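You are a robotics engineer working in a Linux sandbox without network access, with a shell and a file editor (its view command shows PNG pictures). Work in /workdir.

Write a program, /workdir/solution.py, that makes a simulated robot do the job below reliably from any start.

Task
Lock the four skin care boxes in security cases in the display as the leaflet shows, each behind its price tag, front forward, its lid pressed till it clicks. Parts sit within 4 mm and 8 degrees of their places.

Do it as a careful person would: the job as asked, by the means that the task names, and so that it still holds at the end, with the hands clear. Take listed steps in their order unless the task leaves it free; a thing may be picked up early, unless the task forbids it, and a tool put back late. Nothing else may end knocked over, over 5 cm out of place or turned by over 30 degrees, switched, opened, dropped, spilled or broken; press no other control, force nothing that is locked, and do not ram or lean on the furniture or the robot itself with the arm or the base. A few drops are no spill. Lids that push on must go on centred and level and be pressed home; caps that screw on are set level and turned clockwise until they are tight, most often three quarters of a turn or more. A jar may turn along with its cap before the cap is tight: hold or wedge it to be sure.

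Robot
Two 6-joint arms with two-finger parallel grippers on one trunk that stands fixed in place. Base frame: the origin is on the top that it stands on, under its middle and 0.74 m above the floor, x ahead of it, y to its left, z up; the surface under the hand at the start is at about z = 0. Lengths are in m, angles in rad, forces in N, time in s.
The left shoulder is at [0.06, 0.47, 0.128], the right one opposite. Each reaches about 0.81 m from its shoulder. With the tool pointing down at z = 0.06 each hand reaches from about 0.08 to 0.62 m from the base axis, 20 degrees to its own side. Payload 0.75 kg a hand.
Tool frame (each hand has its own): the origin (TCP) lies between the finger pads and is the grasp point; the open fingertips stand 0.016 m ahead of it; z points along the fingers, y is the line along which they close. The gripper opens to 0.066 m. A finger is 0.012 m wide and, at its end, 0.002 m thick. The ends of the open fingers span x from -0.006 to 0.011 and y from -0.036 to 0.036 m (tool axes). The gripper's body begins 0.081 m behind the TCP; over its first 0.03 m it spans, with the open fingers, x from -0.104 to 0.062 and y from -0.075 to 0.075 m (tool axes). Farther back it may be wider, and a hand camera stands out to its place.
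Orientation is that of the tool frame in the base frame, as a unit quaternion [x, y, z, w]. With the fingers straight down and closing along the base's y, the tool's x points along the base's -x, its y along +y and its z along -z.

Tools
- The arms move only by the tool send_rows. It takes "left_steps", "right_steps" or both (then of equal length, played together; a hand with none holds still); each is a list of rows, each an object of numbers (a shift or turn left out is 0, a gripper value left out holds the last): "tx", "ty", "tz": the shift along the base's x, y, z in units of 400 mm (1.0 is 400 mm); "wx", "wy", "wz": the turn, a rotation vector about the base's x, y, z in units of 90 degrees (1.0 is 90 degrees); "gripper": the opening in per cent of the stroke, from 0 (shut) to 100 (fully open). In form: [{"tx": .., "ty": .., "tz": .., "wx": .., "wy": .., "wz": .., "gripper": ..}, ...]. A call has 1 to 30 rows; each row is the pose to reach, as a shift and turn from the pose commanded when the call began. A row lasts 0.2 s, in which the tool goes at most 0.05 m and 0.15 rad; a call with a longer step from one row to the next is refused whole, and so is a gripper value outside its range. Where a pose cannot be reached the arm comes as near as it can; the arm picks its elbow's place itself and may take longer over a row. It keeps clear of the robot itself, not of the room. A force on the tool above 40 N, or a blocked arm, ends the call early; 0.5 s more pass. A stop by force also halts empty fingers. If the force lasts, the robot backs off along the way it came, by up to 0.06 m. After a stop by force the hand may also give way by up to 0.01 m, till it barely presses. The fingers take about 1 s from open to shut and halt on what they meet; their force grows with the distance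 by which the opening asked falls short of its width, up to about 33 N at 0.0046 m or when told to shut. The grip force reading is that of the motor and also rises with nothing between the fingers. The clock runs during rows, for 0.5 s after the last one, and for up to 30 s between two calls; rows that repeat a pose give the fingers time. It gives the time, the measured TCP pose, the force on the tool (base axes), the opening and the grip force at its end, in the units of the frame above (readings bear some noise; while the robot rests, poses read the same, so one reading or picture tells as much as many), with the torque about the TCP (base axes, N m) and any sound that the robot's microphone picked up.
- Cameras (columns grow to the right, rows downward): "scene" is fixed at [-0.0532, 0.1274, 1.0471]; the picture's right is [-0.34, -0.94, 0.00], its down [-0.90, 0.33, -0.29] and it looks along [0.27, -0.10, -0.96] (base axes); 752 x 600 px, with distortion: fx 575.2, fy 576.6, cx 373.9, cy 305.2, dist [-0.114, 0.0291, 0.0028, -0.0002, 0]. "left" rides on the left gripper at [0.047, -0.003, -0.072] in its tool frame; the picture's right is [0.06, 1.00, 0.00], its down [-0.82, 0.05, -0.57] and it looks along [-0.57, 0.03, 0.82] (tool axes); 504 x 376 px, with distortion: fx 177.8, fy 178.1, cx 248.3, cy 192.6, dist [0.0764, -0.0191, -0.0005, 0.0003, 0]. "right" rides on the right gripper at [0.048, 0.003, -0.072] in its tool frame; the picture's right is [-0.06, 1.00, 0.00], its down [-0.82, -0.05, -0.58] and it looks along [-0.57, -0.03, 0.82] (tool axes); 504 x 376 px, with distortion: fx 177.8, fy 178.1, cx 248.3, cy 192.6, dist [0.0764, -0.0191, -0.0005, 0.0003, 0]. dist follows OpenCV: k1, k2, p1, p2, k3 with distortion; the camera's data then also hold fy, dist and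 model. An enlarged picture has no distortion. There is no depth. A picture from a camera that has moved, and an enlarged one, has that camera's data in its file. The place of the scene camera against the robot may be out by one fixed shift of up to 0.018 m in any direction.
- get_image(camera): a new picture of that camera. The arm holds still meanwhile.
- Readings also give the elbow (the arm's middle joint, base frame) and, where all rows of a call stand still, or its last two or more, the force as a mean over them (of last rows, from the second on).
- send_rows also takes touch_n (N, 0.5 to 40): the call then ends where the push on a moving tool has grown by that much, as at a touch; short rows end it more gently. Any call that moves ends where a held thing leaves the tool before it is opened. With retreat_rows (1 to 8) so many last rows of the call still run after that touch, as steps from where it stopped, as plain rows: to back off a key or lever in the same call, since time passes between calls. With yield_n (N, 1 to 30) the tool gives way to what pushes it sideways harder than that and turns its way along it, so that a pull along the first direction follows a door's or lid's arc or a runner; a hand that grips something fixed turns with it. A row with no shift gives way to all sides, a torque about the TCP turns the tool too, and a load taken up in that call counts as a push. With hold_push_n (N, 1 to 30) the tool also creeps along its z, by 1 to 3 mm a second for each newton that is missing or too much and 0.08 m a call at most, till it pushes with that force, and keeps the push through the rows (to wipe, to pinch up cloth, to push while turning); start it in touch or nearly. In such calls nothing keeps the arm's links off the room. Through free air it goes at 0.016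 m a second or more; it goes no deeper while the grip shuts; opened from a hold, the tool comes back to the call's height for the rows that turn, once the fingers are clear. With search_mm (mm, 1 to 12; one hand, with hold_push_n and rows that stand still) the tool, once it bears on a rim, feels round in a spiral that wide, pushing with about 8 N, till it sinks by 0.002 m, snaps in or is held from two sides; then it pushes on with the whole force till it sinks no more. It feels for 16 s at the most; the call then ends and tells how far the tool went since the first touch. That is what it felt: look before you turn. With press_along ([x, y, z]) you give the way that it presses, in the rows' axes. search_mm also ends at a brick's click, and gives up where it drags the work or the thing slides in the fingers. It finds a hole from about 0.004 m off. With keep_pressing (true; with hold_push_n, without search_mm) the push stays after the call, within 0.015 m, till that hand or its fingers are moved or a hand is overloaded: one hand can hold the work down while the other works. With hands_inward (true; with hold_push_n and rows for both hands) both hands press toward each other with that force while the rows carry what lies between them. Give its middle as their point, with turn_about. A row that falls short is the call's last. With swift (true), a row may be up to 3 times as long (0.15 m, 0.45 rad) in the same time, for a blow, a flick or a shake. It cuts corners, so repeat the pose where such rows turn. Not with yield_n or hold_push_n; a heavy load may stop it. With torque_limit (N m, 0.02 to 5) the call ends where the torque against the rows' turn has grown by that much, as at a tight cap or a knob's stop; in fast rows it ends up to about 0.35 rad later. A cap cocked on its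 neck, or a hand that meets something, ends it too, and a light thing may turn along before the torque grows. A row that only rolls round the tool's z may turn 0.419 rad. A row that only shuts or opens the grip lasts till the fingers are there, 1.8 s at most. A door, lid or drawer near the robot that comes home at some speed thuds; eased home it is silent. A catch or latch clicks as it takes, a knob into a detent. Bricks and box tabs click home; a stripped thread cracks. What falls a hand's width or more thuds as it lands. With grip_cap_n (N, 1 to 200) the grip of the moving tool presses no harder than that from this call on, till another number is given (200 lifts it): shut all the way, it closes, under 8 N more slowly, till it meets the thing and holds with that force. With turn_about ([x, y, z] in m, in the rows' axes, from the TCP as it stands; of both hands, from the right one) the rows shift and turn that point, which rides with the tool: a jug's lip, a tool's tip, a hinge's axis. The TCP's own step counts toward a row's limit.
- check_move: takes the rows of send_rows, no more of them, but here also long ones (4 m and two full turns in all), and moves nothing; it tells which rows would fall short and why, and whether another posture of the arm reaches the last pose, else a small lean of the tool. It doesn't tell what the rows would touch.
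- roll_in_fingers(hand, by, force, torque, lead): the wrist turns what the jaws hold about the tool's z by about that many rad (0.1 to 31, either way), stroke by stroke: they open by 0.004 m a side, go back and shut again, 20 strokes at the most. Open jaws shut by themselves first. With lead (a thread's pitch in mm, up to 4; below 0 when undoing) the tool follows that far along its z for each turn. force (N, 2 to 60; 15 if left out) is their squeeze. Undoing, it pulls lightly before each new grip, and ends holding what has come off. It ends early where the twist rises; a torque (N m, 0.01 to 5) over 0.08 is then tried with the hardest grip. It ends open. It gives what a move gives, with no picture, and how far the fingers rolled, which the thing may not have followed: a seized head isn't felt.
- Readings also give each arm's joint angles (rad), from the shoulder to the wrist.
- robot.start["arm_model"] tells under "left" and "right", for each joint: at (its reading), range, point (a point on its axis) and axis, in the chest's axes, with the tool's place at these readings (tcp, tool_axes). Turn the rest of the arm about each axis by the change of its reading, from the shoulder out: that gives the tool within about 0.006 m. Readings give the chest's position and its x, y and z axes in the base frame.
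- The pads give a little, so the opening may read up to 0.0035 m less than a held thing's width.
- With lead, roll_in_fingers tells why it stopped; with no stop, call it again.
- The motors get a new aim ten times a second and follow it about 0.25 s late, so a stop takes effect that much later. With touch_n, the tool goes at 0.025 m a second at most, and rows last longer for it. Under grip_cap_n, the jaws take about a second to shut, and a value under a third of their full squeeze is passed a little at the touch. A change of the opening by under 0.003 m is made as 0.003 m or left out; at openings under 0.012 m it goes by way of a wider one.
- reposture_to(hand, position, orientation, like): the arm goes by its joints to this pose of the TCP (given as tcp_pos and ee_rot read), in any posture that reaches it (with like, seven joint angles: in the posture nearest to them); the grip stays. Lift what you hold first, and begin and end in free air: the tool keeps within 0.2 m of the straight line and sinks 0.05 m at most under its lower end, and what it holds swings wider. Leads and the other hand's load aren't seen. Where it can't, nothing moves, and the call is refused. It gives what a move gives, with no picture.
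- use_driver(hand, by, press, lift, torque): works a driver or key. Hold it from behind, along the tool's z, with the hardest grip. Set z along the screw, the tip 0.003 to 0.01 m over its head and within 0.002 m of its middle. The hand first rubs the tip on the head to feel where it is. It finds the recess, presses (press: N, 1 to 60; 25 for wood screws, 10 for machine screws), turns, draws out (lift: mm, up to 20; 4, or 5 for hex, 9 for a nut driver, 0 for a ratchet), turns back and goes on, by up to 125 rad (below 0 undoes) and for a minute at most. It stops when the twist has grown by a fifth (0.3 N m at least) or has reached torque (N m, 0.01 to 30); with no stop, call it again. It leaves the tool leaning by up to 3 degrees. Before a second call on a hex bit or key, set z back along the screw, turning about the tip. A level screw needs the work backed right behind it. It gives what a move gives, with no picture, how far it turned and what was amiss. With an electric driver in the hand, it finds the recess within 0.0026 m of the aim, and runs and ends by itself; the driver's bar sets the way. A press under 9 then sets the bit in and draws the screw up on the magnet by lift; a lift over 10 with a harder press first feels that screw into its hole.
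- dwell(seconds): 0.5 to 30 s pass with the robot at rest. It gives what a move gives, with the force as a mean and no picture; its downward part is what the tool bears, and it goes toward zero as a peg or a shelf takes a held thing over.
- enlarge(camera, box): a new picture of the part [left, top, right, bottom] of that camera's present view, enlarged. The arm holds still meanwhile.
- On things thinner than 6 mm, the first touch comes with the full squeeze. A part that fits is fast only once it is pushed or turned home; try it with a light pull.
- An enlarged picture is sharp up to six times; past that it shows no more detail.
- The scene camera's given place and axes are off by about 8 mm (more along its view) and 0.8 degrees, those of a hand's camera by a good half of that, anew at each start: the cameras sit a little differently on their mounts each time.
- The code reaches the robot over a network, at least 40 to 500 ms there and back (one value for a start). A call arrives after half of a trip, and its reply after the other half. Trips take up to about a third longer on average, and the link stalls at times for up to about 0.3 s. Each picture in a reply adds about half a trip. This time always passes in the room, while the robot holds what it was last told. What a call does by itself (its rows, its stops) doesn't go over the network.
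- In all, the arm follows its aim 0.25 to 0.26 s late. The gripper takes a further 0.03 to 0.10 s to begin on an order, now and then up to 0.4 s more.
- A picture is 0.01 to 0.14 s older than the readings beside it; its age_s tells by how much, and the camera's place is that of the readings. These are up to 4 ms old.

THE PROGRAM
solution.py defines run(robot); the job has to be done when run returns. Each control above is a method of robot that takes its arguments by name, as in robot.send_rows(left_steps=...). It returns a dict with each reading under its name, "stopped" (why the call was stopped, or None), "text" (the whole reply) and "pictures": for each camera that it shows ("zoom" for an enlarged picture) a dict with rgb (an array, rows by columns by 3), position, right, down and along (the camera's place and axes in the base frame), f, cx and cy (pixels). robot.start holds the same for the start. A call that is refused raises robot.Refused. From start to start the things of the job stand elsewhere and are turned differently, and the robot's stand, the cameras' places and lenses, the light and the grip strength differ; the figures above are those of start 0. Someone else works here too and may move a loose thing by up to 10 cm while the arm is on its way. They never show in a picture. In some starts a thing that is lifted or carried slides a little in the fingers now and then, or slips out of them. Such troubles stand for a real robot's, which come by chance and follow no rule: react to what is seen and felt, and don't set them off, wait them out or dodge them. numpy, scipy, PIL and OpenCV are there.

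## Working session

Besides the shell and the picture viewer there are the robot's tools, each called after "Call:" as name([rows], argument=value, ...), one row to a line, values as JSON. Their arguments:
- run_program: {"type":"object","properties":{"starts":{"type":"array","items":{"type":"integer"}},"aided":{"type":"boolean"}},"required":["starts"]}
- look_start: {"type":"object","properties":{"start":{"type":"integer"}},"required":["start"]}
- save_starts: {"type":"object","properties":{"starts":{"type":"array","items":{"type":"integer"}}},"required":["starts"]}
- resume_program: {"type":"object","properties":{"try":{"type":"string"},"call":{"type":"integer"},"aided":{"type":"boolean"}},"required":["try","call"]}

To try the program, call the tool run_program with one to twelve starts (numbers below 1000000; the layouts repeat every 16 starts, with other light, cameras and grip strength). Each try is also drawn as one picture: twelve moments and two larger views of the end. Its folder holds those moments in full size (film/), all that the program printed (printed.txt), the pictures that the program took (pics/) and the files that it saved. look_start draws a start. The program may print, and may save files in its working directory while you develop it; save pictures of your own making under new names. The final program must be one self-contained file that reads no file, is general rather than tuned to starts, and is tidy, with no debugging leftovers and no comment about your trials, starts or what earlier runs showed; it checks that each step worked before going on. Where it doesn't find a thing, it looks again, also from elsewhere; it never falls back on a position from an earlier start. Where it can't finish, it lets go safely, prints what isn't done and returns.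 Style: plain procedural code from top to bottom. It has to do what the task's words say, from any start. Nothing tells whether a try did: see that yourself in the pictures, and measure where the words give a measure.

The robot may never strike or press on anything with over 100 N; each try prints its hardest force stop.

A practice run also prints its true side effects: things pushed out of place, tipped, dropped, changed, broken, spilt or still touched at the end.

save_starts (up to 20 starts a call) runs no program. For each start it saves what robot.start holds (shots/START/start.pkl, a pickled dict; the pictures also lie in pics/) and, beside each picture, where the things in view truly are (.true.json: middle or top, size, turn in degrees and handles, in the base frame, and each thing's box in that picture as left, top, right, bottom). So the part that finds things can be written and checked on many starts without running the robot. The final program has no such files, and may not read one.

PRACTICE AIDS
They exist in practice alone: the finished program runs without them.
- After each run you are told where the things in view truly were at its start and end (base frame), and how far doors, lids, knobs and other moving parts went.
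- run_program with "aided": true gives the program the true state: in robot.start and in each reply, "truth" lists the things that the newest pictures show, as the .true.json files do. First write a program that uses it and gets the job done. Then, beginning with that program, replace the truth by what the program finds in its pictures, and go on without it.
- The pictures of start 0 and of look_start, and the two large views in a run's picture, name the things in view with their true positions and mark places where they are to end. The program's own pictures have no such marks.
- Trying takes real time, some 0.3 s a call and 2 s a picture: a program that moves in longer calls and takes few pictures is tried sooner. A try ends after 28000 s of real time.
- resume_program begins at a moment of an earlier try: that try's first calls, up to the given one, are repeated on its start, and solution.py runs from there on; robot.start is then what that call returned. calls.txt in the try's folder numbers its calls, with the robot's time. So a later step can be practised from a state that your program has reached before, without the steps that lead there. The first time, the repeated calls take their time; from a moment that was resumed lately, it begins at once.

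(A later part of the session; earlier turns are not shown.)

```bash
cd /workdir && ls && wc -l src/* && cat build.sh && cat src/00_head.py src/30_arm.py src/35_motion.py
```

```text
__pycache__
build.sh
dev
pics
runs
shots
solution.py
src
start0
view
    86 src/00_head.py
   156 src/10_models.py
   243 src/20_vision.py
   233 src/25_search.py
   179 src/27_fallen.py
    52 src/30_arm.py
    91 src/35_motion.py
   236 src/40_eyes.py
   340 src/50_plan.py
   250 src/60_act.py
   150 src/70_find.py
   117 src/90_main.py
  2133 total
#!/bin/sh
cd /workdir
if [ "$1" = final ]; then cat src/*.py > solution.py; else cat src/*.py $2 dev/harness.py > solution.py; fi
python -m py_compile solution.py && wc -l solution.py
"""Lock four skin care boxes in security cases in a display.

Order of work, as on the leaflet: cases into the pockets, boxes into the cases, lids pressed on.
Places come from fitting edge models of the parts to the pictures.  The scene camera finds
the parts; the hand camera then measures the hand, the held part and its place before every grip
and every insertion.
"""
import itertools

import cv2
import numpy as np
from scipy.spatial.transform import Rotation

MM = 0.001
DEG = np.pi / 180
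HANDS = ("left", "right")
UP = np.array([0.0, 0.0, 1.0])
STROKE = 0.066
SHOULDER = {"left": np.array([0.06, 0.47, 0.128]), "right": np.array([0.06, -0.47, 0.128])}


class Trouble(Exception):
    """A step did not work."""


# ---------------------------------------------------------------- poses

def rot_x(a):
    c, s = np.cos(a), np.sin(a)
    return np.array([[1.0, 0, 0], [0, c, -s], [0, s, c]])


def rot_y(a):
    c, s = np.cos(a), np.sin(a)
    return np.array([[c, 0, s], [0, 1.0, 0], [-s, 0, c]])


def rot_z(a):
    c, s = np.cos(a), np.sin(a)
    return np.array([[c, -s, 0], [s, c, 0], [0, 0, 1.0]])


def pose(p=(0, 0, 0), R=np.eye(3)):
    T = np.eye(4)
    T[:3, :3] = R
    T[:3, 3] = p
    return T


def inverse(T):
    return pose(-T[:3, :3].T @ T[:3, 3], T[:3, :3].T)


def place(T, points):
    return np.asarray(points) @ T[:3, :3].T + T[:3, 3]


def shifted(T, by):
    return pose(T[:3, 3] + by, T[:3, :3])


def nudged(T, d):
    """T shifted by d[:3] and turned about its own origin by the rotation vector d[3:]."""
    return pose(T[:3, 3] + d[:3], cv2.Rodrigues(np.array(d[3:], float))[0] @ T[:3, :3])


def offset(A, B):
    """The nudge that takes B to A."""
    return np.r_[A[:3, 3] - B[:3, 3], Rotation.from_matrix(A[:3, :3] @ B[:3, :3].T).as_rotvec()]


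def spread(shift_mm, turn_deg):
    """Covariance of a nudge from its standard deviations."""
    return np.diag(np.r_[np.ones(3) * shift_mm * MM, np.ones(3) * turn_deg * DEG] ** 2)


def norm(v):
    return np.linalg.norm(v, axis=-1)


def bearing(v):
    return np.arctan2(v[1], v[0])


def unit(v):
    return v / (norm(v)[..., None] + 1e-12)


# ---------------------------------------------------------------- arm geometry

UPPER_ARM, ELBOW_OFFSET, FOREARM, HAND_LENGTH = np.hypot(0.3, 0.06), np.arctan2(0.06, 0.3), 0.3, 0.1997
JOINT_LOW = np.array([-2.9, -1.7, 0.3, -1.6, 0.15, -3.02])
JOINT_HIGH = np.array([2.9, 1.2, 3.05, 1.6, 2.18, 3.02])


def links(hand, q):
    """Elbow, wrist, tool pose and joint axes at these joint angles."""
    waist = rot_z(q[0])
    fore = waist @ rot_y(q[1] + q[2])
    rolled = fore @ rot_z(q[3])
    R = rolled @ rot_y(q[4]) @ rot_z(q[5])
    elbow = SHOULDER[hand] + UPPER_ARM * (waist @ rot_y(q[1] + ELBOW_OFFSET))[:, 2]
    wrist = elbow + FOREARM * fore[:, 2]
    axes = np.array([UP, waist[:, 1], waist[:, 1], fore[:, 2], rolled[:, 1], R[:, 2]])
    return elbow, wrist, pose(wrist + HAND_LENGTH * R[:, 2], R), axes


def tool_pose(hand, q):
    return links(hand, q)[2]


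def joint_angles(hand, T):
    """Joint angles for a tool pose; beyond reach, those of the stretched arm."""
    w = T[:3, 3] - HAND_LENGTH * T[:3, 2] - SHOULDER[hand]
    c = np.clip((w @ w - UPPER_ARM ** 2 - FOREARM ** 2) / (2 * UPPER_ARM * FOREARM), -1, 0.975)
    bend, swing = np.arccos(c), bearing(w)
    lean = np.arctan2(np.hypot(w[0], w[1]), w[2]) - np.arctan2(FOREARM * np.sin(bend), UPPER_ARM + FOREARM * c)
    M = (rot_z(swing) @ rot_y(lean + bend)).T @ T[:3, :3]
    return np.array([swing, lean - ELBOW_OFFSET, bend + ELBOW_OFFSET, np.arctan2(M[1, 2], M[0, 2]),
                     np.arccos(np.clip(M[2, 2], -1, 1)), np.arctan2(M[2, 1], -M[2, 0])])


def joint_room(q):
    """The least distance of any joint from its limit."""
    return min((q - JOINT_LOW).min(), (JOINT_HIGH - q).min())


def jacobian(hand, q):
    elbow, wrist, T, axes = links(hand, q)
    pivots = np.array([SHOULDER[hand], SHOULDER[hand], elbow, wrist, wrist, wrist])
    return np.c_[np.cross(axes, T[:3, 3] - pivots), axes].T


def lever(arm_vector):
    """How a nudge of a frame moves a frame that is fixed to it at this distance."""
    A = np.eye(6)
    A[:3, 3:] = np.cross(arm_vector, np.eye(3))
    return A


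# ---------------------------------------------------------------- moving by the readings

LAG_UP = np.array([3.0, -2.0, 1.0, 3.0, 5.0, 3.0]) / 1000
LAG_DOWN = np.array([-3.0, -36.0, -15.0, -3.0, -4.0, -3.0]) / 1000


def reading(job, hand):
    return pose(job["reply"][hand + "_tcp_pos"], Rotation.from_quat(job["reply"][hand + "_ee_rot"]).as_matrix())


def reposture(job, hand, T):
    """Go to a pose in free air; the pose commanded is then known exactly."""
    q, side = joint_angles(hand, T), -np.sign(SHOULDER[hand][1])
    job["reply"] = job["robot"].reposture_to(hand=hand, position=T[:3, 3].tolist(),
                                             orientation=Rotation.from_matrix(T[:3, :3]).as_quat().tolist(),
                                             like=np.insert(q * [side, 1, 1, side, 1, side], 2, 0).tolist())
    job[hand].update(command=T, synced=True)


def rows_to(start, poses):
    """Rows from a commanded pose through these poses; past half a turn, they keep turning the same way."""
    steps = [offset(T, start) for T in poses]
    for before, step in zip(steps, steps[1:]):
        step[3:] -= 2 * np.pi * unit(step[3:]) * (norm(step[3:] - before[3:]) > np.pi)
    return [dict(zip(("tx", "ty", "tz", "wx", "wy", "wz"), (step / np.repeat([0.4, np.pi / 2], 3)).tolist())) for step in steps]


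def send(job, hand, commands, opening=None):
    """Play commanded poses, with more rows between those that lie too far apart."""
    arm = job[hand]
    poses = []
    for T in commands:
        last = poses[-1] if poses else arm["command"]
        d = offset(T, last)
        n = int(max(norm(d[:3]) / 0.049, norm(d[3:]) / 0.148)) + 1
        poses += [nudged(last, d * (i + 1) / n) for i in range(n)]
    while poses:
        batch = list(itertools.takewhile(lambda T: norm(offset(T, arm["command"])[3:]) < 2.9, poses[:30]))
        rows = rows_to(arm["command"], batch)
        if opening is not None:
            for row in rows:
                row["gripper"] = float(np.clip(100 * opening / STROKE, 0, 100))
        reply = job["reply"] = job["robot"].send_rows(**{hand + "_steps": rows})
        arm["command"], poses = batch[-1], poses[len(batch):]
        if arm["load"] and any(sound in str(reply.get("heard")) for sound in ("snap", "click")):
            arm["load"]["clicked"] = True
        if "out of reach" in reply["text"]:
            arm["failed"].append(true_tool(hand, joint_angles(hand, batch[-1]), arm["errors"]))
        if reply["stopped"] or "out of reach" in reply["text"]:
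            for side in HANDS if reply["stopped"] else [hand]:
                job[side].update(command=reading(job, side), synced=False)
            raise Trouble("the %s arm fell short: %s" % (hand, reply["stopped"] or "out of reach"))


def lag_scale(hand, q):
    """The shoulder's friction grows with the load of the outstretched arm."""
    return np.array([1, max(norm((links(hand, q)[1] - SHOULDER[hand])[:2]), 0.12) / 0.43, 1, 1, 1, 1])


def follow(job, hand, path, opening=None):
    """Take the joints along a path, each commanded ahead by its friction lag, and learn that lag anew."""
    arm = job[hand]
    first = last = joint_angles(hand, reading(job, hand))
    ahead = (joint_angles(hand, arm["command"]) - first) / lag_scale(hand, first)
    way, commands = np.zeros(6), []
    for q in path:
        going = np.abs(q - last) > 0.0012
        way = np.where(going, np.sign(q - last), way)
        last = np.where(going, q, last)
        lag = np.where(way > 0, arm["lag_up"], np.where(way < 0, arm["lag_down"], ahead))
        commands.append(tool_pose(hand, np.clip(q + lag * lag_scale(hand, q), JOINT_LOW - 0.1, JOINT_HIGH + 0.015)))
    send(job, hand, commands + commands[-1:], opening)
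    now = joint_angles(hand, reading(job, hand))
    behind = (joint_angles(hand, arm["command"]) - now) / lag_scale(hand, now)
    if arm["synced"] and np.abs(now - path[-1]).max() < 0.02:
        arm["lag_up"] += 0.5 * (way > 0) * np.clip(behind - arm["lag_up"], -0.006, 0.006)
        arm["lag_down"] += 0.5 * (way < 0) * np.clip(behind - arm["lag_down"], -0.006, 0.006)


def timed(hand, corners, speed):
    """Joint angles, one set a row, along a line of joint angles; it starts and ends slowly."""
    poses = [tool_pose(hand, q) for q in corners]
    steps = [offset(b, a) for a, b in zip(poses, poses[1:])]
    marks = np.r_[0, np.cumsum([max(norm(d[:3]) / (0.2 * speed), norm(d[3:]) / 0.13, 1e-6) for d in steps])]
    pace = np.ones(int(marks[-1] + 1.9))
    pace[0] *= 0.7
    pace[-1] *= 0.35
    at = np.cumsum(pace) / pace.sum() * marks[-1]
    return np.array([np.interp(at, marks, column) for column in np.transpose(corners)]).T
```

```bash
cd /workdir && cat src/50_plan.py
```

```text
# ---------------------------------------------------------------- keeping clear

# Blocks round a finger (y counted from its pad) and round the gripper's body: from and to along x, y, z in mm.
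FINGER_BLOCKS = (((-8, 13), (0, 8), (0, 17)), ((-15, 16), (0, 15), (-18, 0)),
                 ((-21, 20), (0, 23), (-36, -18)), ((-28, 30), (0, 42), (-81, -36)))
BODY_BLOCKS = (((-104, 62), (-75, 75), (-111, -81)), ((-110, 62), (-75, 75), (-240, -111)))
# The table, the robot's post and the arms' feet.
FIXED = [(pose((0.3, 0, -0.05)), (3, 3, 0.1)), (pose((0, 0, 0.4)), (0.045, 0.045, 0.8)), (pose((0, 0, 0.03)), (0.1, 0.1, 0.06))] + [
    (pose(SHOULDER[hand] * [1, 1, 0]), size) for hand in HANDS for size in ((0.11, 0.11, 0.26), (0.155, 0.145, 0.2), (0.17, 0.17, 0.012))]


def hand_blocks(opening):
    spans = [np.array(block) * MM for block in BODY_BLOCKS]
    spans += [(np.array(block) * MM + [[0], [opening / 2], [0]]) * [[1], [side], [1]] for block in FINGER_BLOCKS for side in (-1, 1)]
    return [(pose(span.mean(axis=1)), np.ptp(span, axis=1)) for span in spans]


def bounds(things):
    return [(thing["pose"], SIZE[thing["kind"]]) for thing in things]


def obstacles(job, but=()):
    return FIXED + bounds(thing for thing in on_table(job) if not among(thing, but))


def clearance(poses, moving, fixed, most=0.03):
    """The least gap, up to a limit, between blocks that ride on these poses and fixed blocks."""
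    A = (np.asarray(poses)[:, None] @ np.array([T for T, _ in moving])).reshape(-1, 4, 4)
    a = np.tile([size for _, size in moving], (len(poses), 1)) / 2
    B, b = np.array([T for T, _ in fixed]), np.array([size for _, size in fixed]) / 2
    apart = np.einsum("nmi,mij->nmj", A[:, None, :3, 3] - B[:, :3, 3], B[:, :3, :3])
    i, j = np.nonzero(norm(np.maximum(np.abs(apart) - b, 0)) < norm(a)[:, None] + most)
    if not len(i):
        return most
    u, v = A[i, :3, :3].transpose(0, 2, 1), B[j, :3, :3].transpose(0, 2, 1)
    axes = np.concatenate([u, v, np.cross(u[:, :, None], v[:, None]).reshape(-1, 9, 3)], axis=1)
    axes = unit(axes) * (norm(axes) > 1e-3)[..., None]
    gaps = (np.abs(np.einsum("nki,ni->nk", axes, A[i, :3, 3] - B[j, :3, 3]))
            - np.einsum("nkl,nl->nk", np.abs(axes @ u.transpose(0, 2, 1)), a[i])
            - np.einsum("nkl,nl->nk", np.abs(axes @ v.transpose(0, 2, 1)), b[j]))
    return min(most, np.where(norm(axes) > 0.5, gaps, -1).max(axis=1).min())


def straight(job, hand, start, end):
    """Joint angles along a straight line between true poses of the tool."""
    d = offset(end, start)
    count = int(max(norm(d[:3]) / 0.015, norm(d[3:]) / 0.08)) + 2
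    return np.array([joints_for(job, hand, nudged(start, d * share)) for share in np.linspace(0, 1, count)])


def room(q):
    """How far a posture keeps from the joints' limits and from the stretched arm."""
    return min(joint_room(q), q[2] - 0.5)


def swerved(job, hand, line, by):
    """A line of joint angles whose middle keeps so much farther from the post."""
    poses = [true_tool(hand, q, job[hand]["errors"]) for q in line]
    bulges = by * np.sin(np.linspace(0, np.pi, len(line)))
    return np.array([joints_for(job, hand, shifted(T, bulge * unit(T[:3, 3] * [1, 1, 0]))) for T, bulge in zip(poses, bulges)])


def route(job, hand, start, end, moving, fixed, lowest=0.0):
    """Legs of joint angles from one true pose to another: up, across and down, as low as is clear.  None if there is no way."""
    errors = job[hand]["errors"]
    ends = min(clearance([start, end], moving, fixed), 0.005) - MM
    wanted = min(0.015 + 2 * doubt_at(job, hand, joints_for(job, hand, end)) + 0.15 * norm(start[:2, 3] - end[:2, 3]), 0.03)
    best, widest = None, 0.005
    for swerve, height in itertools.product((0, 0.07), np.arange(max(lowest, min(start[2, 3], end[2, 3])), 0.4, 0.012)):
        if widest > (0.014 if swerve else wanted):
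            break
        above = [shifted(T, UP * max(0, height - T[2, 3])) for T in (start, end)]
        up, down = straight(job, hand, start, above[0]), straight(job, hand, above[1], end)
        across = np.linspace(up[-1], down[0], int(np.abs(up[-1] - down[0]).max() / 0.035) + 2)
        across = swerved(job, hand, across, swerve) if swerve else across
        gap = clearance([true_tool(hand, q, errors) for q in across], moving, fixed)
        if gap > widest and min(map(joint_room, np.r_[up, across, down])) > -0.02 and all(
                clearance([true_tool(hand, q, errors) for q in leg], moving, fixed) >= ends for leg in (up, down)):
            best, widest = [leg for leg in (up, across, down) if np.abs(leg[0] - leg[-1]).max() > 0.002], gap + MM
    return best


# ---------------------------------------------------------------- choosing a grip

GRIP_DEPTH = {"tall case": 21 * MM, "wide case": 16 * MM, "tall lid": 16 * MM, "wide lid": 16 * MM}
LID_OVERLAP = 8 * MM
# The turns that lay a thing on each of its six sides.
SIDES = (np.eye(3), rot_x(np.pi / 2), rot_x(-np.pi / 2), rot_y(np.pi / 2), rot_y(-np.pi / 2), rot_x(np.pi))


def display_of(job):
    return next(thing for thing in job["things"] if thing["kind"] == "display")


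def goal_pose(job, kind, slot):
    """Where a part belongs."""
    x, form, _ = POCKETS[slot]
    foot = POCKET_FLOOR + (BOX_FOOT if kind in BOXES else SIZE[form + " case"][2] - LID_OVERLAP if "lid" in kind else 0)
    return display_of(job)["pose"] @ pose((x, 0, foot + SIZE[kind][2] / 2 - SIZE["display"][2] / 2))


def entry_depth(kind, slot):
    """How far above its place a part's foot is level with the top of what it goes into or over."""
    case, box = SIZE[POCKETS[slot][1] + " case"][2], SIZE[POCKETS[slot][2]][2]
    if kind in BOXES:
        return case - BOX_FOOT
    return SIZE["display"][2] - POCKET_FLOOR if "case" in kind else box + BOX_FOOT - case + LID_OVERLAP


def up_axis(T):
    """The axis of a frame that points upward most nearly."""
    axes = np.r_[np.eye(3), -np.eye(3)]
    return axes[np.argmax(axes @ T[2, :3])]


def grips(thing, shallow):
    """Tool poses in a thing's frame by which it can be taken as it rests, with its width there: deep, shallow or by the fingertips."""
    kind, size, up = thing["kind"], SIZE[thing["kind"]], up_axis(thing["pose"])
    for y in np.r_[np.eye(3), -np.eye(3)]:
        by_rim = y[2] and kind not in BOXES
        if y @ up == 0 and abs(y @ size) < 0.058 and not (by_rim and turns_to_go(kind, up) < 2):
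            depth = (5 * MM if by_rim else GRIP_DEPTH.get(kind, 14 * MM), 3 * MM, -4.5 * MM)[shallow]
            anchor = up * (abs(up @ size) / 2 - depth)
            for tilt in range(-54, 55, 9) if depth > 0 else [0]:
                R = np.c_[np.cross(up, y), y, -up] @ rot_y(tilt * DEG)
                yield pose(anchor - R @ PAD, R), abs(y @ size)


def turns_to_go(kind, up):
    """How many quarter turns between the fingers bring a thing upright that has this axis up."""
    return 0 if up[2] > 0 else 2 if up[2] < 0 or up[1] and SIZE[kind][0] > 0.058 else 1


def reach_cost(job, hand, T, rise, moving, fixed):
    """What it costs to have the tool at a pose and straight above it; infinite where it can't be."""
    lean = np.arccos(min(1, -T[2, 2]))
    if abs(T[2, 1]) > 0.6 or lean > 58 * DEG:
        return np.inf
    least = min(room(joints_for(job, hand, shifted(T, UP * h))) for h in (0, rise))
    if least < 0.06:
        return np.inf
    gap = clearance([shifted(T, UP * h) for h in np.linspace(0, rise, 4)], moving, fixed[1:], 0.015)
    if min(gap - 2 * MM, clearance([T], moving[:10], fixed[:1]) - 3 * MM) < 0:
        return np.inf
    tried = sum(norm(d[:2]) < 0.02 and norm(d[3:]) < 13 * DEG for d in (offset(T, other) for other in job[hand]["failed"]))
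    return (lean / (30 * DEG)) ** 1.5 + 3 * max(0, 0.3 - least) + (0.015 - gap) / 0.006 + 3 * tried


def hover_rise(thing, T):
    """How far the tool rises from a grip till its fingertips stand well clear of the thing."""
    return thing["pose"][2, 3] + np.abs(thing["pose"][2, :3]) @ SIZE[thing["kind"]] / 2 + 0.04 - T[2, 3]


def let_near(job, hand, T, margin):
    """Whether the robot lets a hand come down to a pose, with this margin; close to the arm's foot it has a say of its own."""
    foot = SHOULDER[hand] * [1, 1, 0]
    if clearance([T], hand_blocks(STROKE), [(pose(foot), (0.18, 0.17, 0.2))]) > 0.025:
        return True
    nearer = shifted(T, unit(foot - T[:3, 3] * [1, 1, 0]) * margin)
    path = list(np.linspace(joints_now(job, hand), joints_for(job, hand, shifted(T, UP * 0.2)), 8)[1:])
    path += [joints_for(job, hand, shifted(nearer, UP * height)) for height in (0.06, 0.04, 0.02, 0)]
    rows = rows_to(job[hand]["command"], [tool_pose(hand, q) for q in path])
    verdict = job["robot"].check_move(**{hand + "_steps": rows})["text"]
    return "body" not in verdict and "no clear posture" not in verdict


def pick_options(job, thing):
    """The ways of taking a thing, by its very top if need be; for one in a hand, the way it is held."""
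    for hand in HANDS:
        if job[hand]["load"] is thing:
            return [dict(hand=hand, grip=job[hand]["grip"], width=job[hand]["width"], cost=0.0, thing=thing)]
    fixed, options = obstacles(job, [thing]), []
    for shallow in range(3 if thing.get("tumbled") or thing.get("failures") else 1):
        for hand, (grip, width) in itertools.product(HANDS if not options else (), grips(thing, shallow)):
            T = thing["pose"] @ grip
            cost = reach_cost(job, hand, T, hover_rise(thing, T), hand_blocks(min(STROKE, width + 0.02)) + hand_blocks(width)[2:4], fixed)
            if cost < np.inf and not let_near(job, hand, T, 10 * MM):
                cost += 2.5 if let_near(job, hand, T, MM) else np.inf
            if cost < np.inf:
                options.append(dict(hand=hand, grip=grip, width=width, cost=cost + 3 * shallow, thing=thing))
    return options


def most_lean(kind, slot):
    """How far the tool may lean when it sets a thing down.  A lid is pressed, so the tool must stand straight over it."""
    return (58 if slot is None else 14 if "lid" in kind else 40) * DEG


def with_goals(job, options, goals, rise, fixed, lean):
    """Those ways of taking a thing that can also set it at one of the goals, the cheapest first."""
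    plans = []
    for option, goal in itertools.product(options, goals):
        T = goal @ option["grip"]
        if -T[2, 2] > np.cos(lean):
            cost = reach_cost(job, option["hand"], T, rise, hand_blocks(min(STROKE, option["width"] + 0.012)), fixed)
            if cost < np.inf:
                plans.append(dict(option, goal=goal, cost=option["cost"] + cost))
    return sorted(plans, key=lambda plan: plan["cost"])


def in_slot(job, slot):
    """The parts that have been set into a slot: case, box, lid."""
    parts = [thing for thing in job["things"] if slot is not None and thing.get("slot") == slot]
    return sorted(parts, key=lambda thing: parts_of(slot).index(thing["kind"]))


def parts_of(slot):
    _, form, box = POCKETS[slot]
    return [form + " case", box, form + " lid"]


def lacking(job, slot):
    return parts_of(slot)[len(in_slot(job, slot)):]


def seats_for(job, kind):
    """The slots that wait for a part of this size."""
    return [slot for slot in range(len(POCKETS)) for part in lacking(job, slot)[:1] if np.array_equal(SIZE[part], SIZE[kind])]


def in_the_way(job, thing, slot):
    """The loose parts that lie where a thing has to pass into its slot."""
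    kind = thing["kind"]
    way = [shifted(goal_pose(job, kind, slot), UP * h) for h in np.linspace(0, entry_depth(kind, slot) + 0.015, 4)]
    return [other for other in parts_among(on_table(without(job, thing)))
            if other.get("slot") is None and clearance(way, [(pose(), SIZE[kind])], bounds([other])) < MM]


def direct_plans(job, thing, slot, options):
    """Ways to bring a thing to its slot, held near its top."""
    kind = thing["kind"]
    if unread(thing) or in_the_way(job, thing, slot):
        return []
    options = [option for option in options if place(option["grip"], PAD)[2] > SIZE[kind][2] / 2 - 23.5 * MM]
    goals = [goal_pose(job, kind, slot) @ S for S in ([pose()] if kind in BOXES else symmetries(kind))]
    fixed = obstacles(job, [thing] + in_slot(job, slot))
    plans = with_goals(job, options, goals, entry_depth(kind, slot) + 0.02, fixed, most_lean(kind, slot))
    for plan in plans:
        blind = max(0, (plan["goal"] @ plan["grip"])[2, 0])
        plan.update(slot=slot, cost=plan["cost"] + 7 * blind)
    return plans


def free_spots(job, thing):
    """Places on the table with room for a thing and for the fingers round it."""
    spots = TABLE[30:140:5, 30:-30:5].reshape(-1, 3)
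    free = np.full(len(spots), 0.05)
    for T, size in obstacles(job, [thing])[1:]:
        local = (spots + UP * 0.005 - T[:3, 3]) @ T[:3, :3]
        free = np.minimum(free, norm(np.maximum(np.abs(local) - np.array(size) / 2, 0)) - norm(SIZE[thing["kind"]][:2]) / 2)
    return spots[free > 0.015], free[free > 0.015]


def onward_cost(job, kind, T, slot):
    """What the next move costs for a thing at this pose: to its slot, or a quarter turn nearer to upright."""
    thing = dict(kind=kind, pose=T, read=True)
    options = pick_options(job, thing)
    if upright(T):
        return min([plan["cost"] for plan in direct_plans(job, thing, slot, options)] + [np.inf])
    better = [R for R in SIDES if turns_to_go(kind, up_axis(R)) < turns_to_go(kind, up_axis(T))]
    return min([option["cost"] for option in options for R in better if -R[2] @ option["grip"][:3, 2] > np.cos(50 * DEG)] + [np.inf])


def detour_plans(job, thing, slot, options):
    """Ways to set a thing down on the table, as near to upright as can be, where it is better to take."""
    if not options:
        return []
    kind, (spots, free) = thing["kind"], free_spots(job, thing)
    near = SHOULDER[min(HANDS, key=lambda hand: norm(SHOULDER[hand] - goal_pose(job, kind, slot)[:3, 3]))]
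    able = SHOULDER[min(options, key=lambda option: option["cost"])["hand"]]
    plans, fixed = [], obstacles(job, [thing])
    for turns in range(3):
        stretch = sum(np.maximum(0, np.abs(norm(spots - shoulder) - 0.38) - 0.1) for shoulder in ([able] if turns else [near, able]))
        chosen, sides = [], [R for R in SIDES if turns_to_go(kind, up_axis(R)) == turns]
        for spot in spots[np.argsort(stretch - 0.7 * free + 0.1 * norm(spots - thing["pose"][:3, 3]))]:
            if len(chosen) < 7 and all(norm(spot - other) > 0.05 for other in chosen):
                chosen.append(spot)
        for spot, turn in itertools.product(chosen if not plans else [], np.arange(0, 360, 45) * DEG):
            goals = [pose(spot + UP * half_height(kind, R), rot_z(turn) @ R) for R in sides]
            plans += with_goals(job, options, goals, 0.02, fixed, most_lean(kind, None))[:1]
    rated_plans = []
    for plan in sorted(plans, key=lambda plan: plan["cost"]):
        if sum(plan["helps"] for plan in rated_plans) < 12:
            onward = onward_cost(without(job, thing), kind, plan["goal"], slot)
            rated_plans.append(dict(plan, slot=None, cost=plan["cost"] + 2 + min(onward, 12), helps=onward < np.inf))
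    return rated_plans


def carrying(thing, grip, width):
    return hand_blocks(width) + [(inverse(grip), SIZE[thing["kind"]])]


def workable(job, plan):
    """Whether there is a way from the grip to the goal."""
    thing, grip = plan["thing"], plan["grip"]
    rise = 0.015 + (0 if plan["slot"] is None else entry_depth(thing["kind"], plan["slot"]))
    return route(job, plan["hand"], shifted(thing["pose"] @ grip, UP * 0.01), shifted(plan["goal"] @ grip, UP * rise),
                 carrying(thing, grip, plan["width"]), obstacles(job, [thing])) is not None


def slot_for(kind):
    return next(slot for slot in range(len(POCKETS)) if kind in parts_of(slot))


def preference(job, plan):
    """Cheap plans first; among like ones, the hand that is out and the low parts, which tall ones would hem in."""
    tall = plan["slot"] is not None and POCKETS[plan["slot"]][1] == "tall"
    return plan["cost"] + 0.3 * job[plan["hand"]]["parked"] + 2.8 * tall + plan["thing"].get("failures", 0)


def best_of(job, plans, limit=np.inf):
    ranked = sorted((plan for plan in plans if plan["cost"] < limit), key=lambda plan: preference(job, plan))
    return next((plan for plan in ranked[:12] if workable(job, plan)), None)


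def clearing_plan(job, stuck, slot):
    """A way to set aside a part that keeps a thing from being taken or from its slot."""
    places = np.array([stuck["pose"][:2, 3], goal_pose(job, stuck["kind"], slot)[:2, 3]])
    movable = [other for other in uncovered(job) if other is not stuck and (other.get("slot") is None or "case" in other["kind"])]
    if stuck.get("held") or not pick_options(dict(job, things=[thing for thing in job["things"] if not among(thing, movable)]), stuck):
        return None
    stuck["failures"] = stuck.get("failures", 0) + 1
    movable.sort(key=lambda other: (not pick_options(without(job, other), stuck), norm(places - other["pose"][:2, 3]).min()))
    plans = (best_of(job, detour_plans(job, other, slot_for(other["kind"]), pick_options(job, other))) for other in movable[:4])
    return next(filter(None, plans), None)


def plan_move(job, pairs):
    """The best way to bring one of these things to its slot; else to a better place on the table; else to clear a neighbour away."""
    options = {id(thing): pick_options(job, thing) for thing, _ in pairs}
    due = [(thing, slot) for thing, slot in pairs if lacking(job, slot)[0] == thing["kind"] and not thing.get("held")]
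    plans = [plan for thing, slot in due for plan in direct_plans(job, thing, slot, options[id(thing)])]
    plan = best_of(job, plans, 3.3) or best_of(job, plans + [
        plan for thing, slot in pairs for plan in detour_plans(job, thing, slot, options[id(thing)])
        if plan["helps"] or thing.get("held") or thing.get("tumbled")]) or clearing_plan(job, *pairs[0])
    if not plan:
        raise Trouble("no way to move the " + pairs[0][0]["kind"])
    return plan
```

```bash
cd /workdir && cat src/60_act.py src/90_main.py
```

```text
# ---------------------------------------------------------------- moving among the things

def other_hand(hand):
    return HANDS[1 - HANDS.index(hand)]


def glide(job, hand, T, speed=0.06):
    """Straight to a true pose nearby."""
    follow(job, hand, timed(hand, straight(job, hand, tool_now(job, hand), T), speed))


def travel(job, hand, T, opening=None, lowest=0.0):
    """To a true pose, over whatever stands between."""
    arm, width = job[hand], max(job["reply"][hand + "_width"], opening or 0)
    moving = carrying(arm["load"], arm["grip"], width) if arm["load"] else hand_blocks(width)
    legs = route(job, hand, tool_now(job, hand), T, moving, obstacles(job), lowest)
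    if legs is None:
        raise Trouble("no clear way for the %s arm" % hand)
    arm["parked"] = False
    if legs:
        paths = [timed(hand, leg, 0.17) for leg in legs]
        follow(job, hand, np.concatenate([np.r_[path, path[-1:]] for path in paths])[:-1], opening)


def berths(hand):
    """The poses in which a hand can wait: close beside its foot, or swung back and stretched."""
    turns = [(rot_z(swing * np.sign(SHOULDER[hand][1])), reach) for swing, reach in ((1.23, 0.245), (1.7, 0.4), (2.2, 0.42), (2.7, 0.42))]
    return [pose(SHOULDER[hand] * [1, 1, 0] + R @ (reach, 0, 0.3), R @ rot_y(np.pi)) for R, reach in turns]


def best_berth(hand, picture):
    """The berth in which an arm hides least of the table from the scene camera; of like ones, the first."""
    spots = project(picture, picture["given"], TABLE[30:145:3, 28:-28:3] + UP * 0.02)[0]
    covers = [covered_by(picture, picture["given"], arm_chain(hand, joint_angles(hand, T))) for T in berths(hand)]
    hides = [in_view(dict(free=cover & picture["free"]), spots).mean() + 0.006 * i for i, cover in enumerate(covers)]
    return berths(hand)[np.argmin(hides)]


def park(job, hand):
    """Out of the way of the other arm and of the scene camera."""
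    arm = job[hand]
    if not arm["parked"]:
        try:
            travel(job, hand, arm["berth"], lowest=0.2)
        except Trouble:
            now = tool_now(job, hand)
            glide(job, hand, shifted(now, UP * max(0, 0.2 - now[2, 3])))
            reposture(job, hand, berths(hand)[0])
            arm["synced"] = False
    if not arm["synced"]:
        reposture(job, hand, arm["berth"])
    arm["parked"] = True


def set_opening(job, hand, opening):
    send(job, hand, [job[hand]["command"]], opening)
    return job["reply"][hand + "_width"]


def grasping(job, hand, width):
    """Shut the fingers and tell whether they stop at this width."""
    return -4.5 * MM < set_opening(job, hand, 0) - width < 2 * MM


def see(job, hand, thing):
    """Look, and make sure that a thing is where it is thought to be."""
    if not look(job, hand, [thing]) or not confirmed(thing):
        lose(job, thing)
        raise Trouble("the %s is not seen where it was" % thing["kind"])


# ---------------------------------------------------------------- taking and setting down

STIFFNESS = np.array([90.0, 190.0, 190.0, 20.0, 35.0, 10.0])
FINGERTIPS = np.array([(-6, 0, 17), (11, 0, 17)]) * MM


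def pick(job, plan):
    hand, thing, grip, width = plan["hand"], plan["thing"], plan["grip"], plan["width"]
    arm = job[hand]
    arm["opening"] = min(STROKE, width + 0.02)
    park(job, other_hand(hand))
    if not arm["synced"]:
        park(job, hand)
    rise = hover_rise(thing, thing["pose"] @ grip)
    for _ in range(4):
        unsure = doubt_at(job, hand, joints_for(job, hand, thing["pose"] @ grip)) > 3.5 * MM
        travel(job, hand, shifted(thing["pose"] @ grip, UP * (rise + 0.04 * unsure)), arm["opening"])
        see(job, hand, thing)
        miss = offset(tool_now(job, hand), shifted(thing["pose"] @ grip, UP * rise))
        if norm(miss[:3]) < 4 * MM and norm(miss[3:]) < 3 * DEG:
            break
    for speed in (0.09, 0.06, 0.06):
        glide(job, hand, thing["pose"] @ grip, speed)
        see(job, hand, thing)
        miss = offset(tool_now(job, hand), thing["pose"] @ grip)
        if norm(miss[:3]) < 2.5 * MM and norm(miss[3:]) < 2 * DEG:
            break
    if norm(miss[:3]) > 6 * MM or not grasping(job, hand, width):
        arm["failed"].append(thing["pose"] @ grip)
        raise Trouble("the fingers did not close on the " + thing["kind"])
    thing.update(held=True, slot=None, clicked=False)
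    along_pads = [1, 0, 1] * (inverse(thing["pose"] @ grip) @ tool_now(job, hand))[:3, 3]
    arm.update(load=thing, grip=grip @ pose(along_pads), width=width, setbacks=0)


def see_load(job, plan):
    """Look at the held thing and at its slot; where it has slid in the fingers, make sure that the plan still works."""
    hand, thing, parts = plan["hand"], plan["thing"], in_slot(job, plan["slot"])
    placed = look(job, hand, [thing, display_of(job)] + parts)
    if not confirmed(thing) or not placed and plan["slot"] is not None:
        raise Trouble("the %s is not seen in the fingers and over its place" % thing["kind"])
    slide = offset(job[hand]["grip"], plan["grip"])
    if norm(slide[:3]) > 5 * MM or norm(slide[3:]) > 4 * DEG:
        plan["grip"] = job[hand]["grip"]
        if not with_goals(job, [plan], [plan["goal"]], 0.02, obstacles(job, parts), most_lean(thing["kind"], plan["slot"])):
            raise Trouble("the %s slid in the fingers" % thing["kind"])


def seat_of(job, plan):
    """The planned goal, moved to where the slot's case truly stands."""
    goal = plan["goal"]
    for case in in_slot(job, plan["slot"])[:1]:
        nominal = goal_pose(job, case["kind"], plan["slot"])
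        d = min((offset(case["pose"] @ S, nominal) for S in symmetries(case["kind"])), key=lambda d: abs(d[5]))
        goal = nudged(goal, d * [1, 1, 0, 0, 0, 1])
    return goal


def foot_gap(job, plan, height):
    """The nudge that takes the held thing's foot to this height over its seat, and how far its corners are out sideways."""
    thing, wanted = plan["thing"], shifted(seat_of(job, plan), UP * height)
    half = SIZE[thing["kind"]] / 2
    foot, corners = pose(-UP * half[2]), rectangle(0, 0, -half[2], half[0], half[1])
    return offset(wanted @ foot, thing["pose"] @ foot), norm((place(thing["pose"], corners) - place(wanted, corners))[:, :2]).max()


def trim(job, hand, gap):
    """Close a small sideways gap of the load's foot by the waist and the wrist alone, which have little friction."""
    q, load, free = joints_now(job, hand), job[hand]["load"], [0, 3, 4, 5]
    foot = place(load["pose"], -UP * SIZE[load["kind"]][2] / 2)
    J = lever(foot - tool_now(job, hand)[:3, 3]) @ jacobian(hand, q)
    allowed = np.array([0.3 * MM, 0.3 * MM, 5 * MM, 0.8 * DEG, 0.8 * DEG, 0.4 * DEG])
    q[free] += np.linalg.lstsq(J[:, free] / allowed[:, None], gap / allowed, rcond=None)[0]
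    follow(job, hand, [q])


def enter(job, plan, entry, within):
    """Line the held thing up just over the height at which it meets its seat's rim, and take it in."""
    hand, kind, over = plan["hand"], plan["thing"]["kind"], entry + 5 * MM
    glide(job, hand, shifted(seat_of(job, plan), UP * over) @ job[hand]["grip"])
    for _ in range(10):
        see_load(job, plan)
        gap, sideways = foot_gap(job, plan, over)
        near = -4.5 * MM < gap[2] < 4 * MM and norm(gap[3:5]) < 2.2 * DEG and sideways < 5 * MM
        if sideways < within and (near or gap[2] > 0) or gap[2] > 7.5 * MM and sideways < 2.5 * MM:
            break
        if near:
            trim(job, hand, gap)
        else:
            glide(job, hand, shifted(seat_of(job, plan), UP * over) @ job[hand]["grip"])
        within += 0.15 * MM
    else:
        raise Trouble("the %s does not line up with its place" % kind)
    for _ in range(2):
        glide(job, hand, shifted(tool_now(job, hand), foot_gap(job, plan, entry - 5 * MM)[0][:3]), 0.03)
        see_load(job, plan)
        gap, sideways = foot_gap(job, plan, entry - 5 * MM)
        if gap[2] > -4 * MM and sideways < 4 * MM:
            return
    raise Trouble("the %s does not go in" % kind)


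def press(job, hand):
    """Push straight down, harder by steps, till the lid clicks.  The joints give like springs."""
    lid, rest = job[hand]["load"], job[hand]["command"]
    give, aim, felt = jacobian(hand, joints_now(job, hand))[2] / STIFFNESS, 0.0, 0.0
    while not lid["clicked"] and felt < 36 and aim < 70:
        aim += np.clip(0.45 * (35 - felt), 2.5, 14)
        send(job, hand, [tool_pose(hand, joint_angles(hand, rest) - give * share) for share in (aim - 2, aim, aim, aim)])
        felt = job["reply"][hand + "_force"][2]
    send(job, hand, [rest, rest])
    if not lid["clicked"]:
        raise Trouble("the lid did not click")


def let_go(job, hand, T, slot):
    """Open the fingers, take the load to rest at this pose, and rise from it."""
    arm, thing = job[hand], job[hand]["load"]
    opening = min(STROKE, arm["width"] + 0.012)
    if set_opening(job, hand, opening) < opening - 5 * MM and thing["kind"] in BOXES and slot is not None:
        raise Trouble("the fingers are hemmed in")
    doubt = 0 if slot is not None else doubt_at(job, hand, joints_now(job, hand))
    thing.update(held=False, pose=T, cov=resting(1.2 + doubt / MM, 2), slot=slot, tumbled=not upright(T) or unread(thing) and thing.get("tumbled"))
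    arm["load"] = None
    now = tool_now(job, hand)
    glide(job, hand, shifted(now, UP * hover_rise(thing, now)), 0.12)


def lock(job, plan):
    """Take a lid down over its box and press it home.  Once it has clicked, nothing but letting go is left."""
    hand, lid = plan["hand"], plan["thing"]
    try:
        enter(job, plan, entry_depth(lid["kind"], plan["slot"]), 1.2 * MM)
        enter(job, plan, LID_OVERLAP, 0.8 * MM)
        press(job, hand)
    except Trouble:
        if not lid["clicked"]:
            raise
        if tool_now(job, hand)[2, 3] > (seat_of(job, plan) @ job[hand]["grip"])[2, 3] + 4 * MM:
            glide(job, hand, seat_of(job, plan) @ job[hand]["grip"], 0.03)


def put(job, plan):
    hand, thing, slot = plan["hand"], plan["thing"], plan["slot"]
    arm, kind = job[hand], thing["kind"]
    entry = 0 if slot is None else entry_depth(kind, slot)
    travel(job, hand, shifted(plan["goal"], UP * (entry + 0.015)) @ arm["grip"])
    see_load(job, plan)
    if slot is None:
        glide(job, hand, plan["goal"] @ arm["grip"], 0.04)
    elif "lid" in kind:
        lock(job, plan)
    else:
        enter(job, plan, entry, 1.2 * MM)
        seat = seat_of(job, plan)
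        rim = seat[2, 3] - SIZE[kind][2] / 2 + entry
        tips = place(seat @ arm["grip"], FINGERTIPS)[:, 2].min()
        glide(job, hand, shifted(seat, UP * max(0.7 * MM, rim + 11 * MM - tips)) @ arm["grip"])
    let_go(job, hand, seat_of(job, plan), slot)
    if not look(job, hand, [thing]) or thing["support"] < (0.35 if thing["clicked"] else 0.5):
        thing["missed"] = True
        raise Trouble("the %s is not seen where it was set down" % kind)


def set_aside(job, hand):
    """Set a load down as it hangs, on the free spot that the arm reaches best."""
    arm, now = job[hand], tool_now(job, hand)
    load, blocks = arm["load"], carrying(arm["load"], arm["grip"], STROKE)
    height = now[2, 3] - clearance([now], blocks, FIXED[:1], 1) + 2 * MM
    goals = [pose(spot + UP * height, rot_z(bearing(spot - SHOULDER[hand]) - bearing(now[:3, 3] - SHOULDER[hand])) @ now[:3, :3])
             for spot in free_spots(job, load)[0]]
    goal = max(goals, key=lambda T: min(room(joints_for(job, hand, T)), 0.3) + 15 * clearance([T], blocks, obstacles(job)[1:])
               - abs(norm(T[:3, 3] - SHOULDER[hand]) - 0.4) - 0.2 * norm(T[:3, 3] - now[:3, 3]))
    travel(job, hand, shifted(goal, UP * 0.02))
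    glide(job, hand, goal, 0.03)
    let_go(job, hand, goal @ inverse(arm["grip"]), None)
    load["missed"] = True


# ---------------------------------------------------------------- the job

MOST_FAILURES = 8


def begin(robot):
    """Clear the scene camera's view, find the things and calibrate the hands."""
    job = dict(robot=robot, reply=robot.start, things=[])
    for hand in HANDS:
        job[hand] = dict(errors=np.zeros(len(ERROR_SIZE)), doubt=np.diag(ERROR_SIZE ** 2), looked_at=np.zeros(6),
                         load=None, opening=STROKE, lag_up=LAG_UP.copy(), lag_down=LAG_DOWN.copy(), parked=True, failed=[],
                         berth=best_berth(hand, prepare(robot.start["pictures"]["scene"])))
        reposture(job, hand, berths(hand)[0])
        reposture(job, hand, job[hand]["berth"])
    first_survey(job)
    for hand in HANDS:
        at_start, picture = dict(job, reply=robot.start), prepare(robot.start["pictures"][hand])
        given = inverse(reading(at_start, hand)) @ picture["given"]
        mounts = [camera_mount(picture, given)]
        if mounts[0][0] < 0.8:
            mounts.append(camera_mount(picture_of(job, hand), given))
        job[hand]["mount"] = max(mounts, key=lambda mount: mount[0])[1]
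        look(at_start, hand, picture=picture)
    return job


def next_pairs(job):
    """The parts to move next, each with a slot that lacks it: a held one, a fallen one, else those of the first step that isn't finished."""
    loose = [thing for thing in parts_among(on_table(job)) if thing.get("slot") is None and thing.get("failures", 0) < MOST_FAILURES]
    strays = [thing for thing in loose if thing.get("tumbled") and thing.get("failures", 0) < 4]
    for thing in [thing for thing in job["things"] if thing.get("held")] + [thing for thing in strays if not upright(thing["pose"])]:
        return [(thing, slot) for slot in range(len(POCKETS)) if thing["kind"] in lacking(job, slot)]
    pairs = [(thing, slot) for slot in range(len(POCKETS)) for thing in loose if lacking(job, slot)[:1] == [thing["kind"]]]
    pairs = [(thing, slot) for thing, slot in pairs if len(in_slot(job, slot)) == min(len(in_slot(job, other)) for _, other in pairs)]
    return [pair for pair in pairs if among(pair[0], strays)] or pairs


def recover(job):
    """After a step that failed: rise clear and find out what the hands hold.  True if they are empty."""
    for hand in HANDS:
        arm, load = job[hand], job[hand]["load"]
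        if load and not grasping(job, hand, arm["width"]):
            load.update(pose=tool_now(job, hand) @ inverse(arm["grip"]), held=False, lost=True, tumbled=True)
            arm["load"] = load = None
        if not arm["parked"]:
            if not load:
                set_opening(job, hand, max(job["reply"][hand + "_width"], arm["opening"]))
            now = tool_now(job, hand)
            glide(job, hand, shifted(now, UP * max(0.01 * (now[2, 3] < 0.2), 0.16 - now[2, 3])))
        if load:
            arm["setbacks"] += 1
            if not arm["synced"]:
                reposture(job, hand, reading(job, hand))
            look(job, hand)
            if arm["setbacks"] < 3:
                return False
            set_aside(job, hand)
    return True


def look_over(job):
    """Make sure where all the things are."""
    for _ in range(3 * ("display" not in absent(job))):
        survey(job)
        if check_by_hand(job):
            break
    hunt(job)


def work(job):
    """Move part after part.  After any trouble, set down what is held and look everything over; so also at the end."""
    robot, troubled, checked = job["robot"], bool(absent(job)), False
    for _ in range(70):
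        thing = None
        try:
            if (troubled or any(other.get("missed") for other in on_table(job))) and recover(job):
                look_over(job)
                troubled = False
            pairs = [] if "display" in absent(job) else next_pairs(job)
            if not pairs and checked:
                return
            checked = not pairs
            troubled = troubled or checked
            for thing, _ in pairs:
                if unread(thing) and not thing.get("held"):
                    go_round(job, thing)
            if pairs:
                thing = pairs[0][0]
                plan = plan_move(job, pairs)
                thing = plan["thing"]
                if not thing.get("held"):
                    pick(job, plan)
                put(job, plan)
                thing["failures"] = thing.get("failures", 0) + (not plan.get("helps", True))
        except (Trouble, robot.Refused):
            troubled = True
            if thing:
                thing["failures"] = thing.get("failures", 0) + 1


def run(robot):
    job = begin(robot)
    work(job)
    for hand in HANDS:
        try:
            if job[hand]["load"]:
                set_aside(job, hand)
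            park(job, hand)
        except (Trouble, robot.Refused) as trouble:
            print("Not done: the %s hand is not clear (%s)." % (hand, trouble))
    for slot, (_, _, box) in enumerate(POCKETS):
        for kind in lacking(job, slot):
            print("Not done: the %s is not in its place behind the %s tag." % (kind, box))
    if not any(lacking(job, slot) for slot in range(len(POCKETS))):
        print("All four boxes are locked in their cases.")
```

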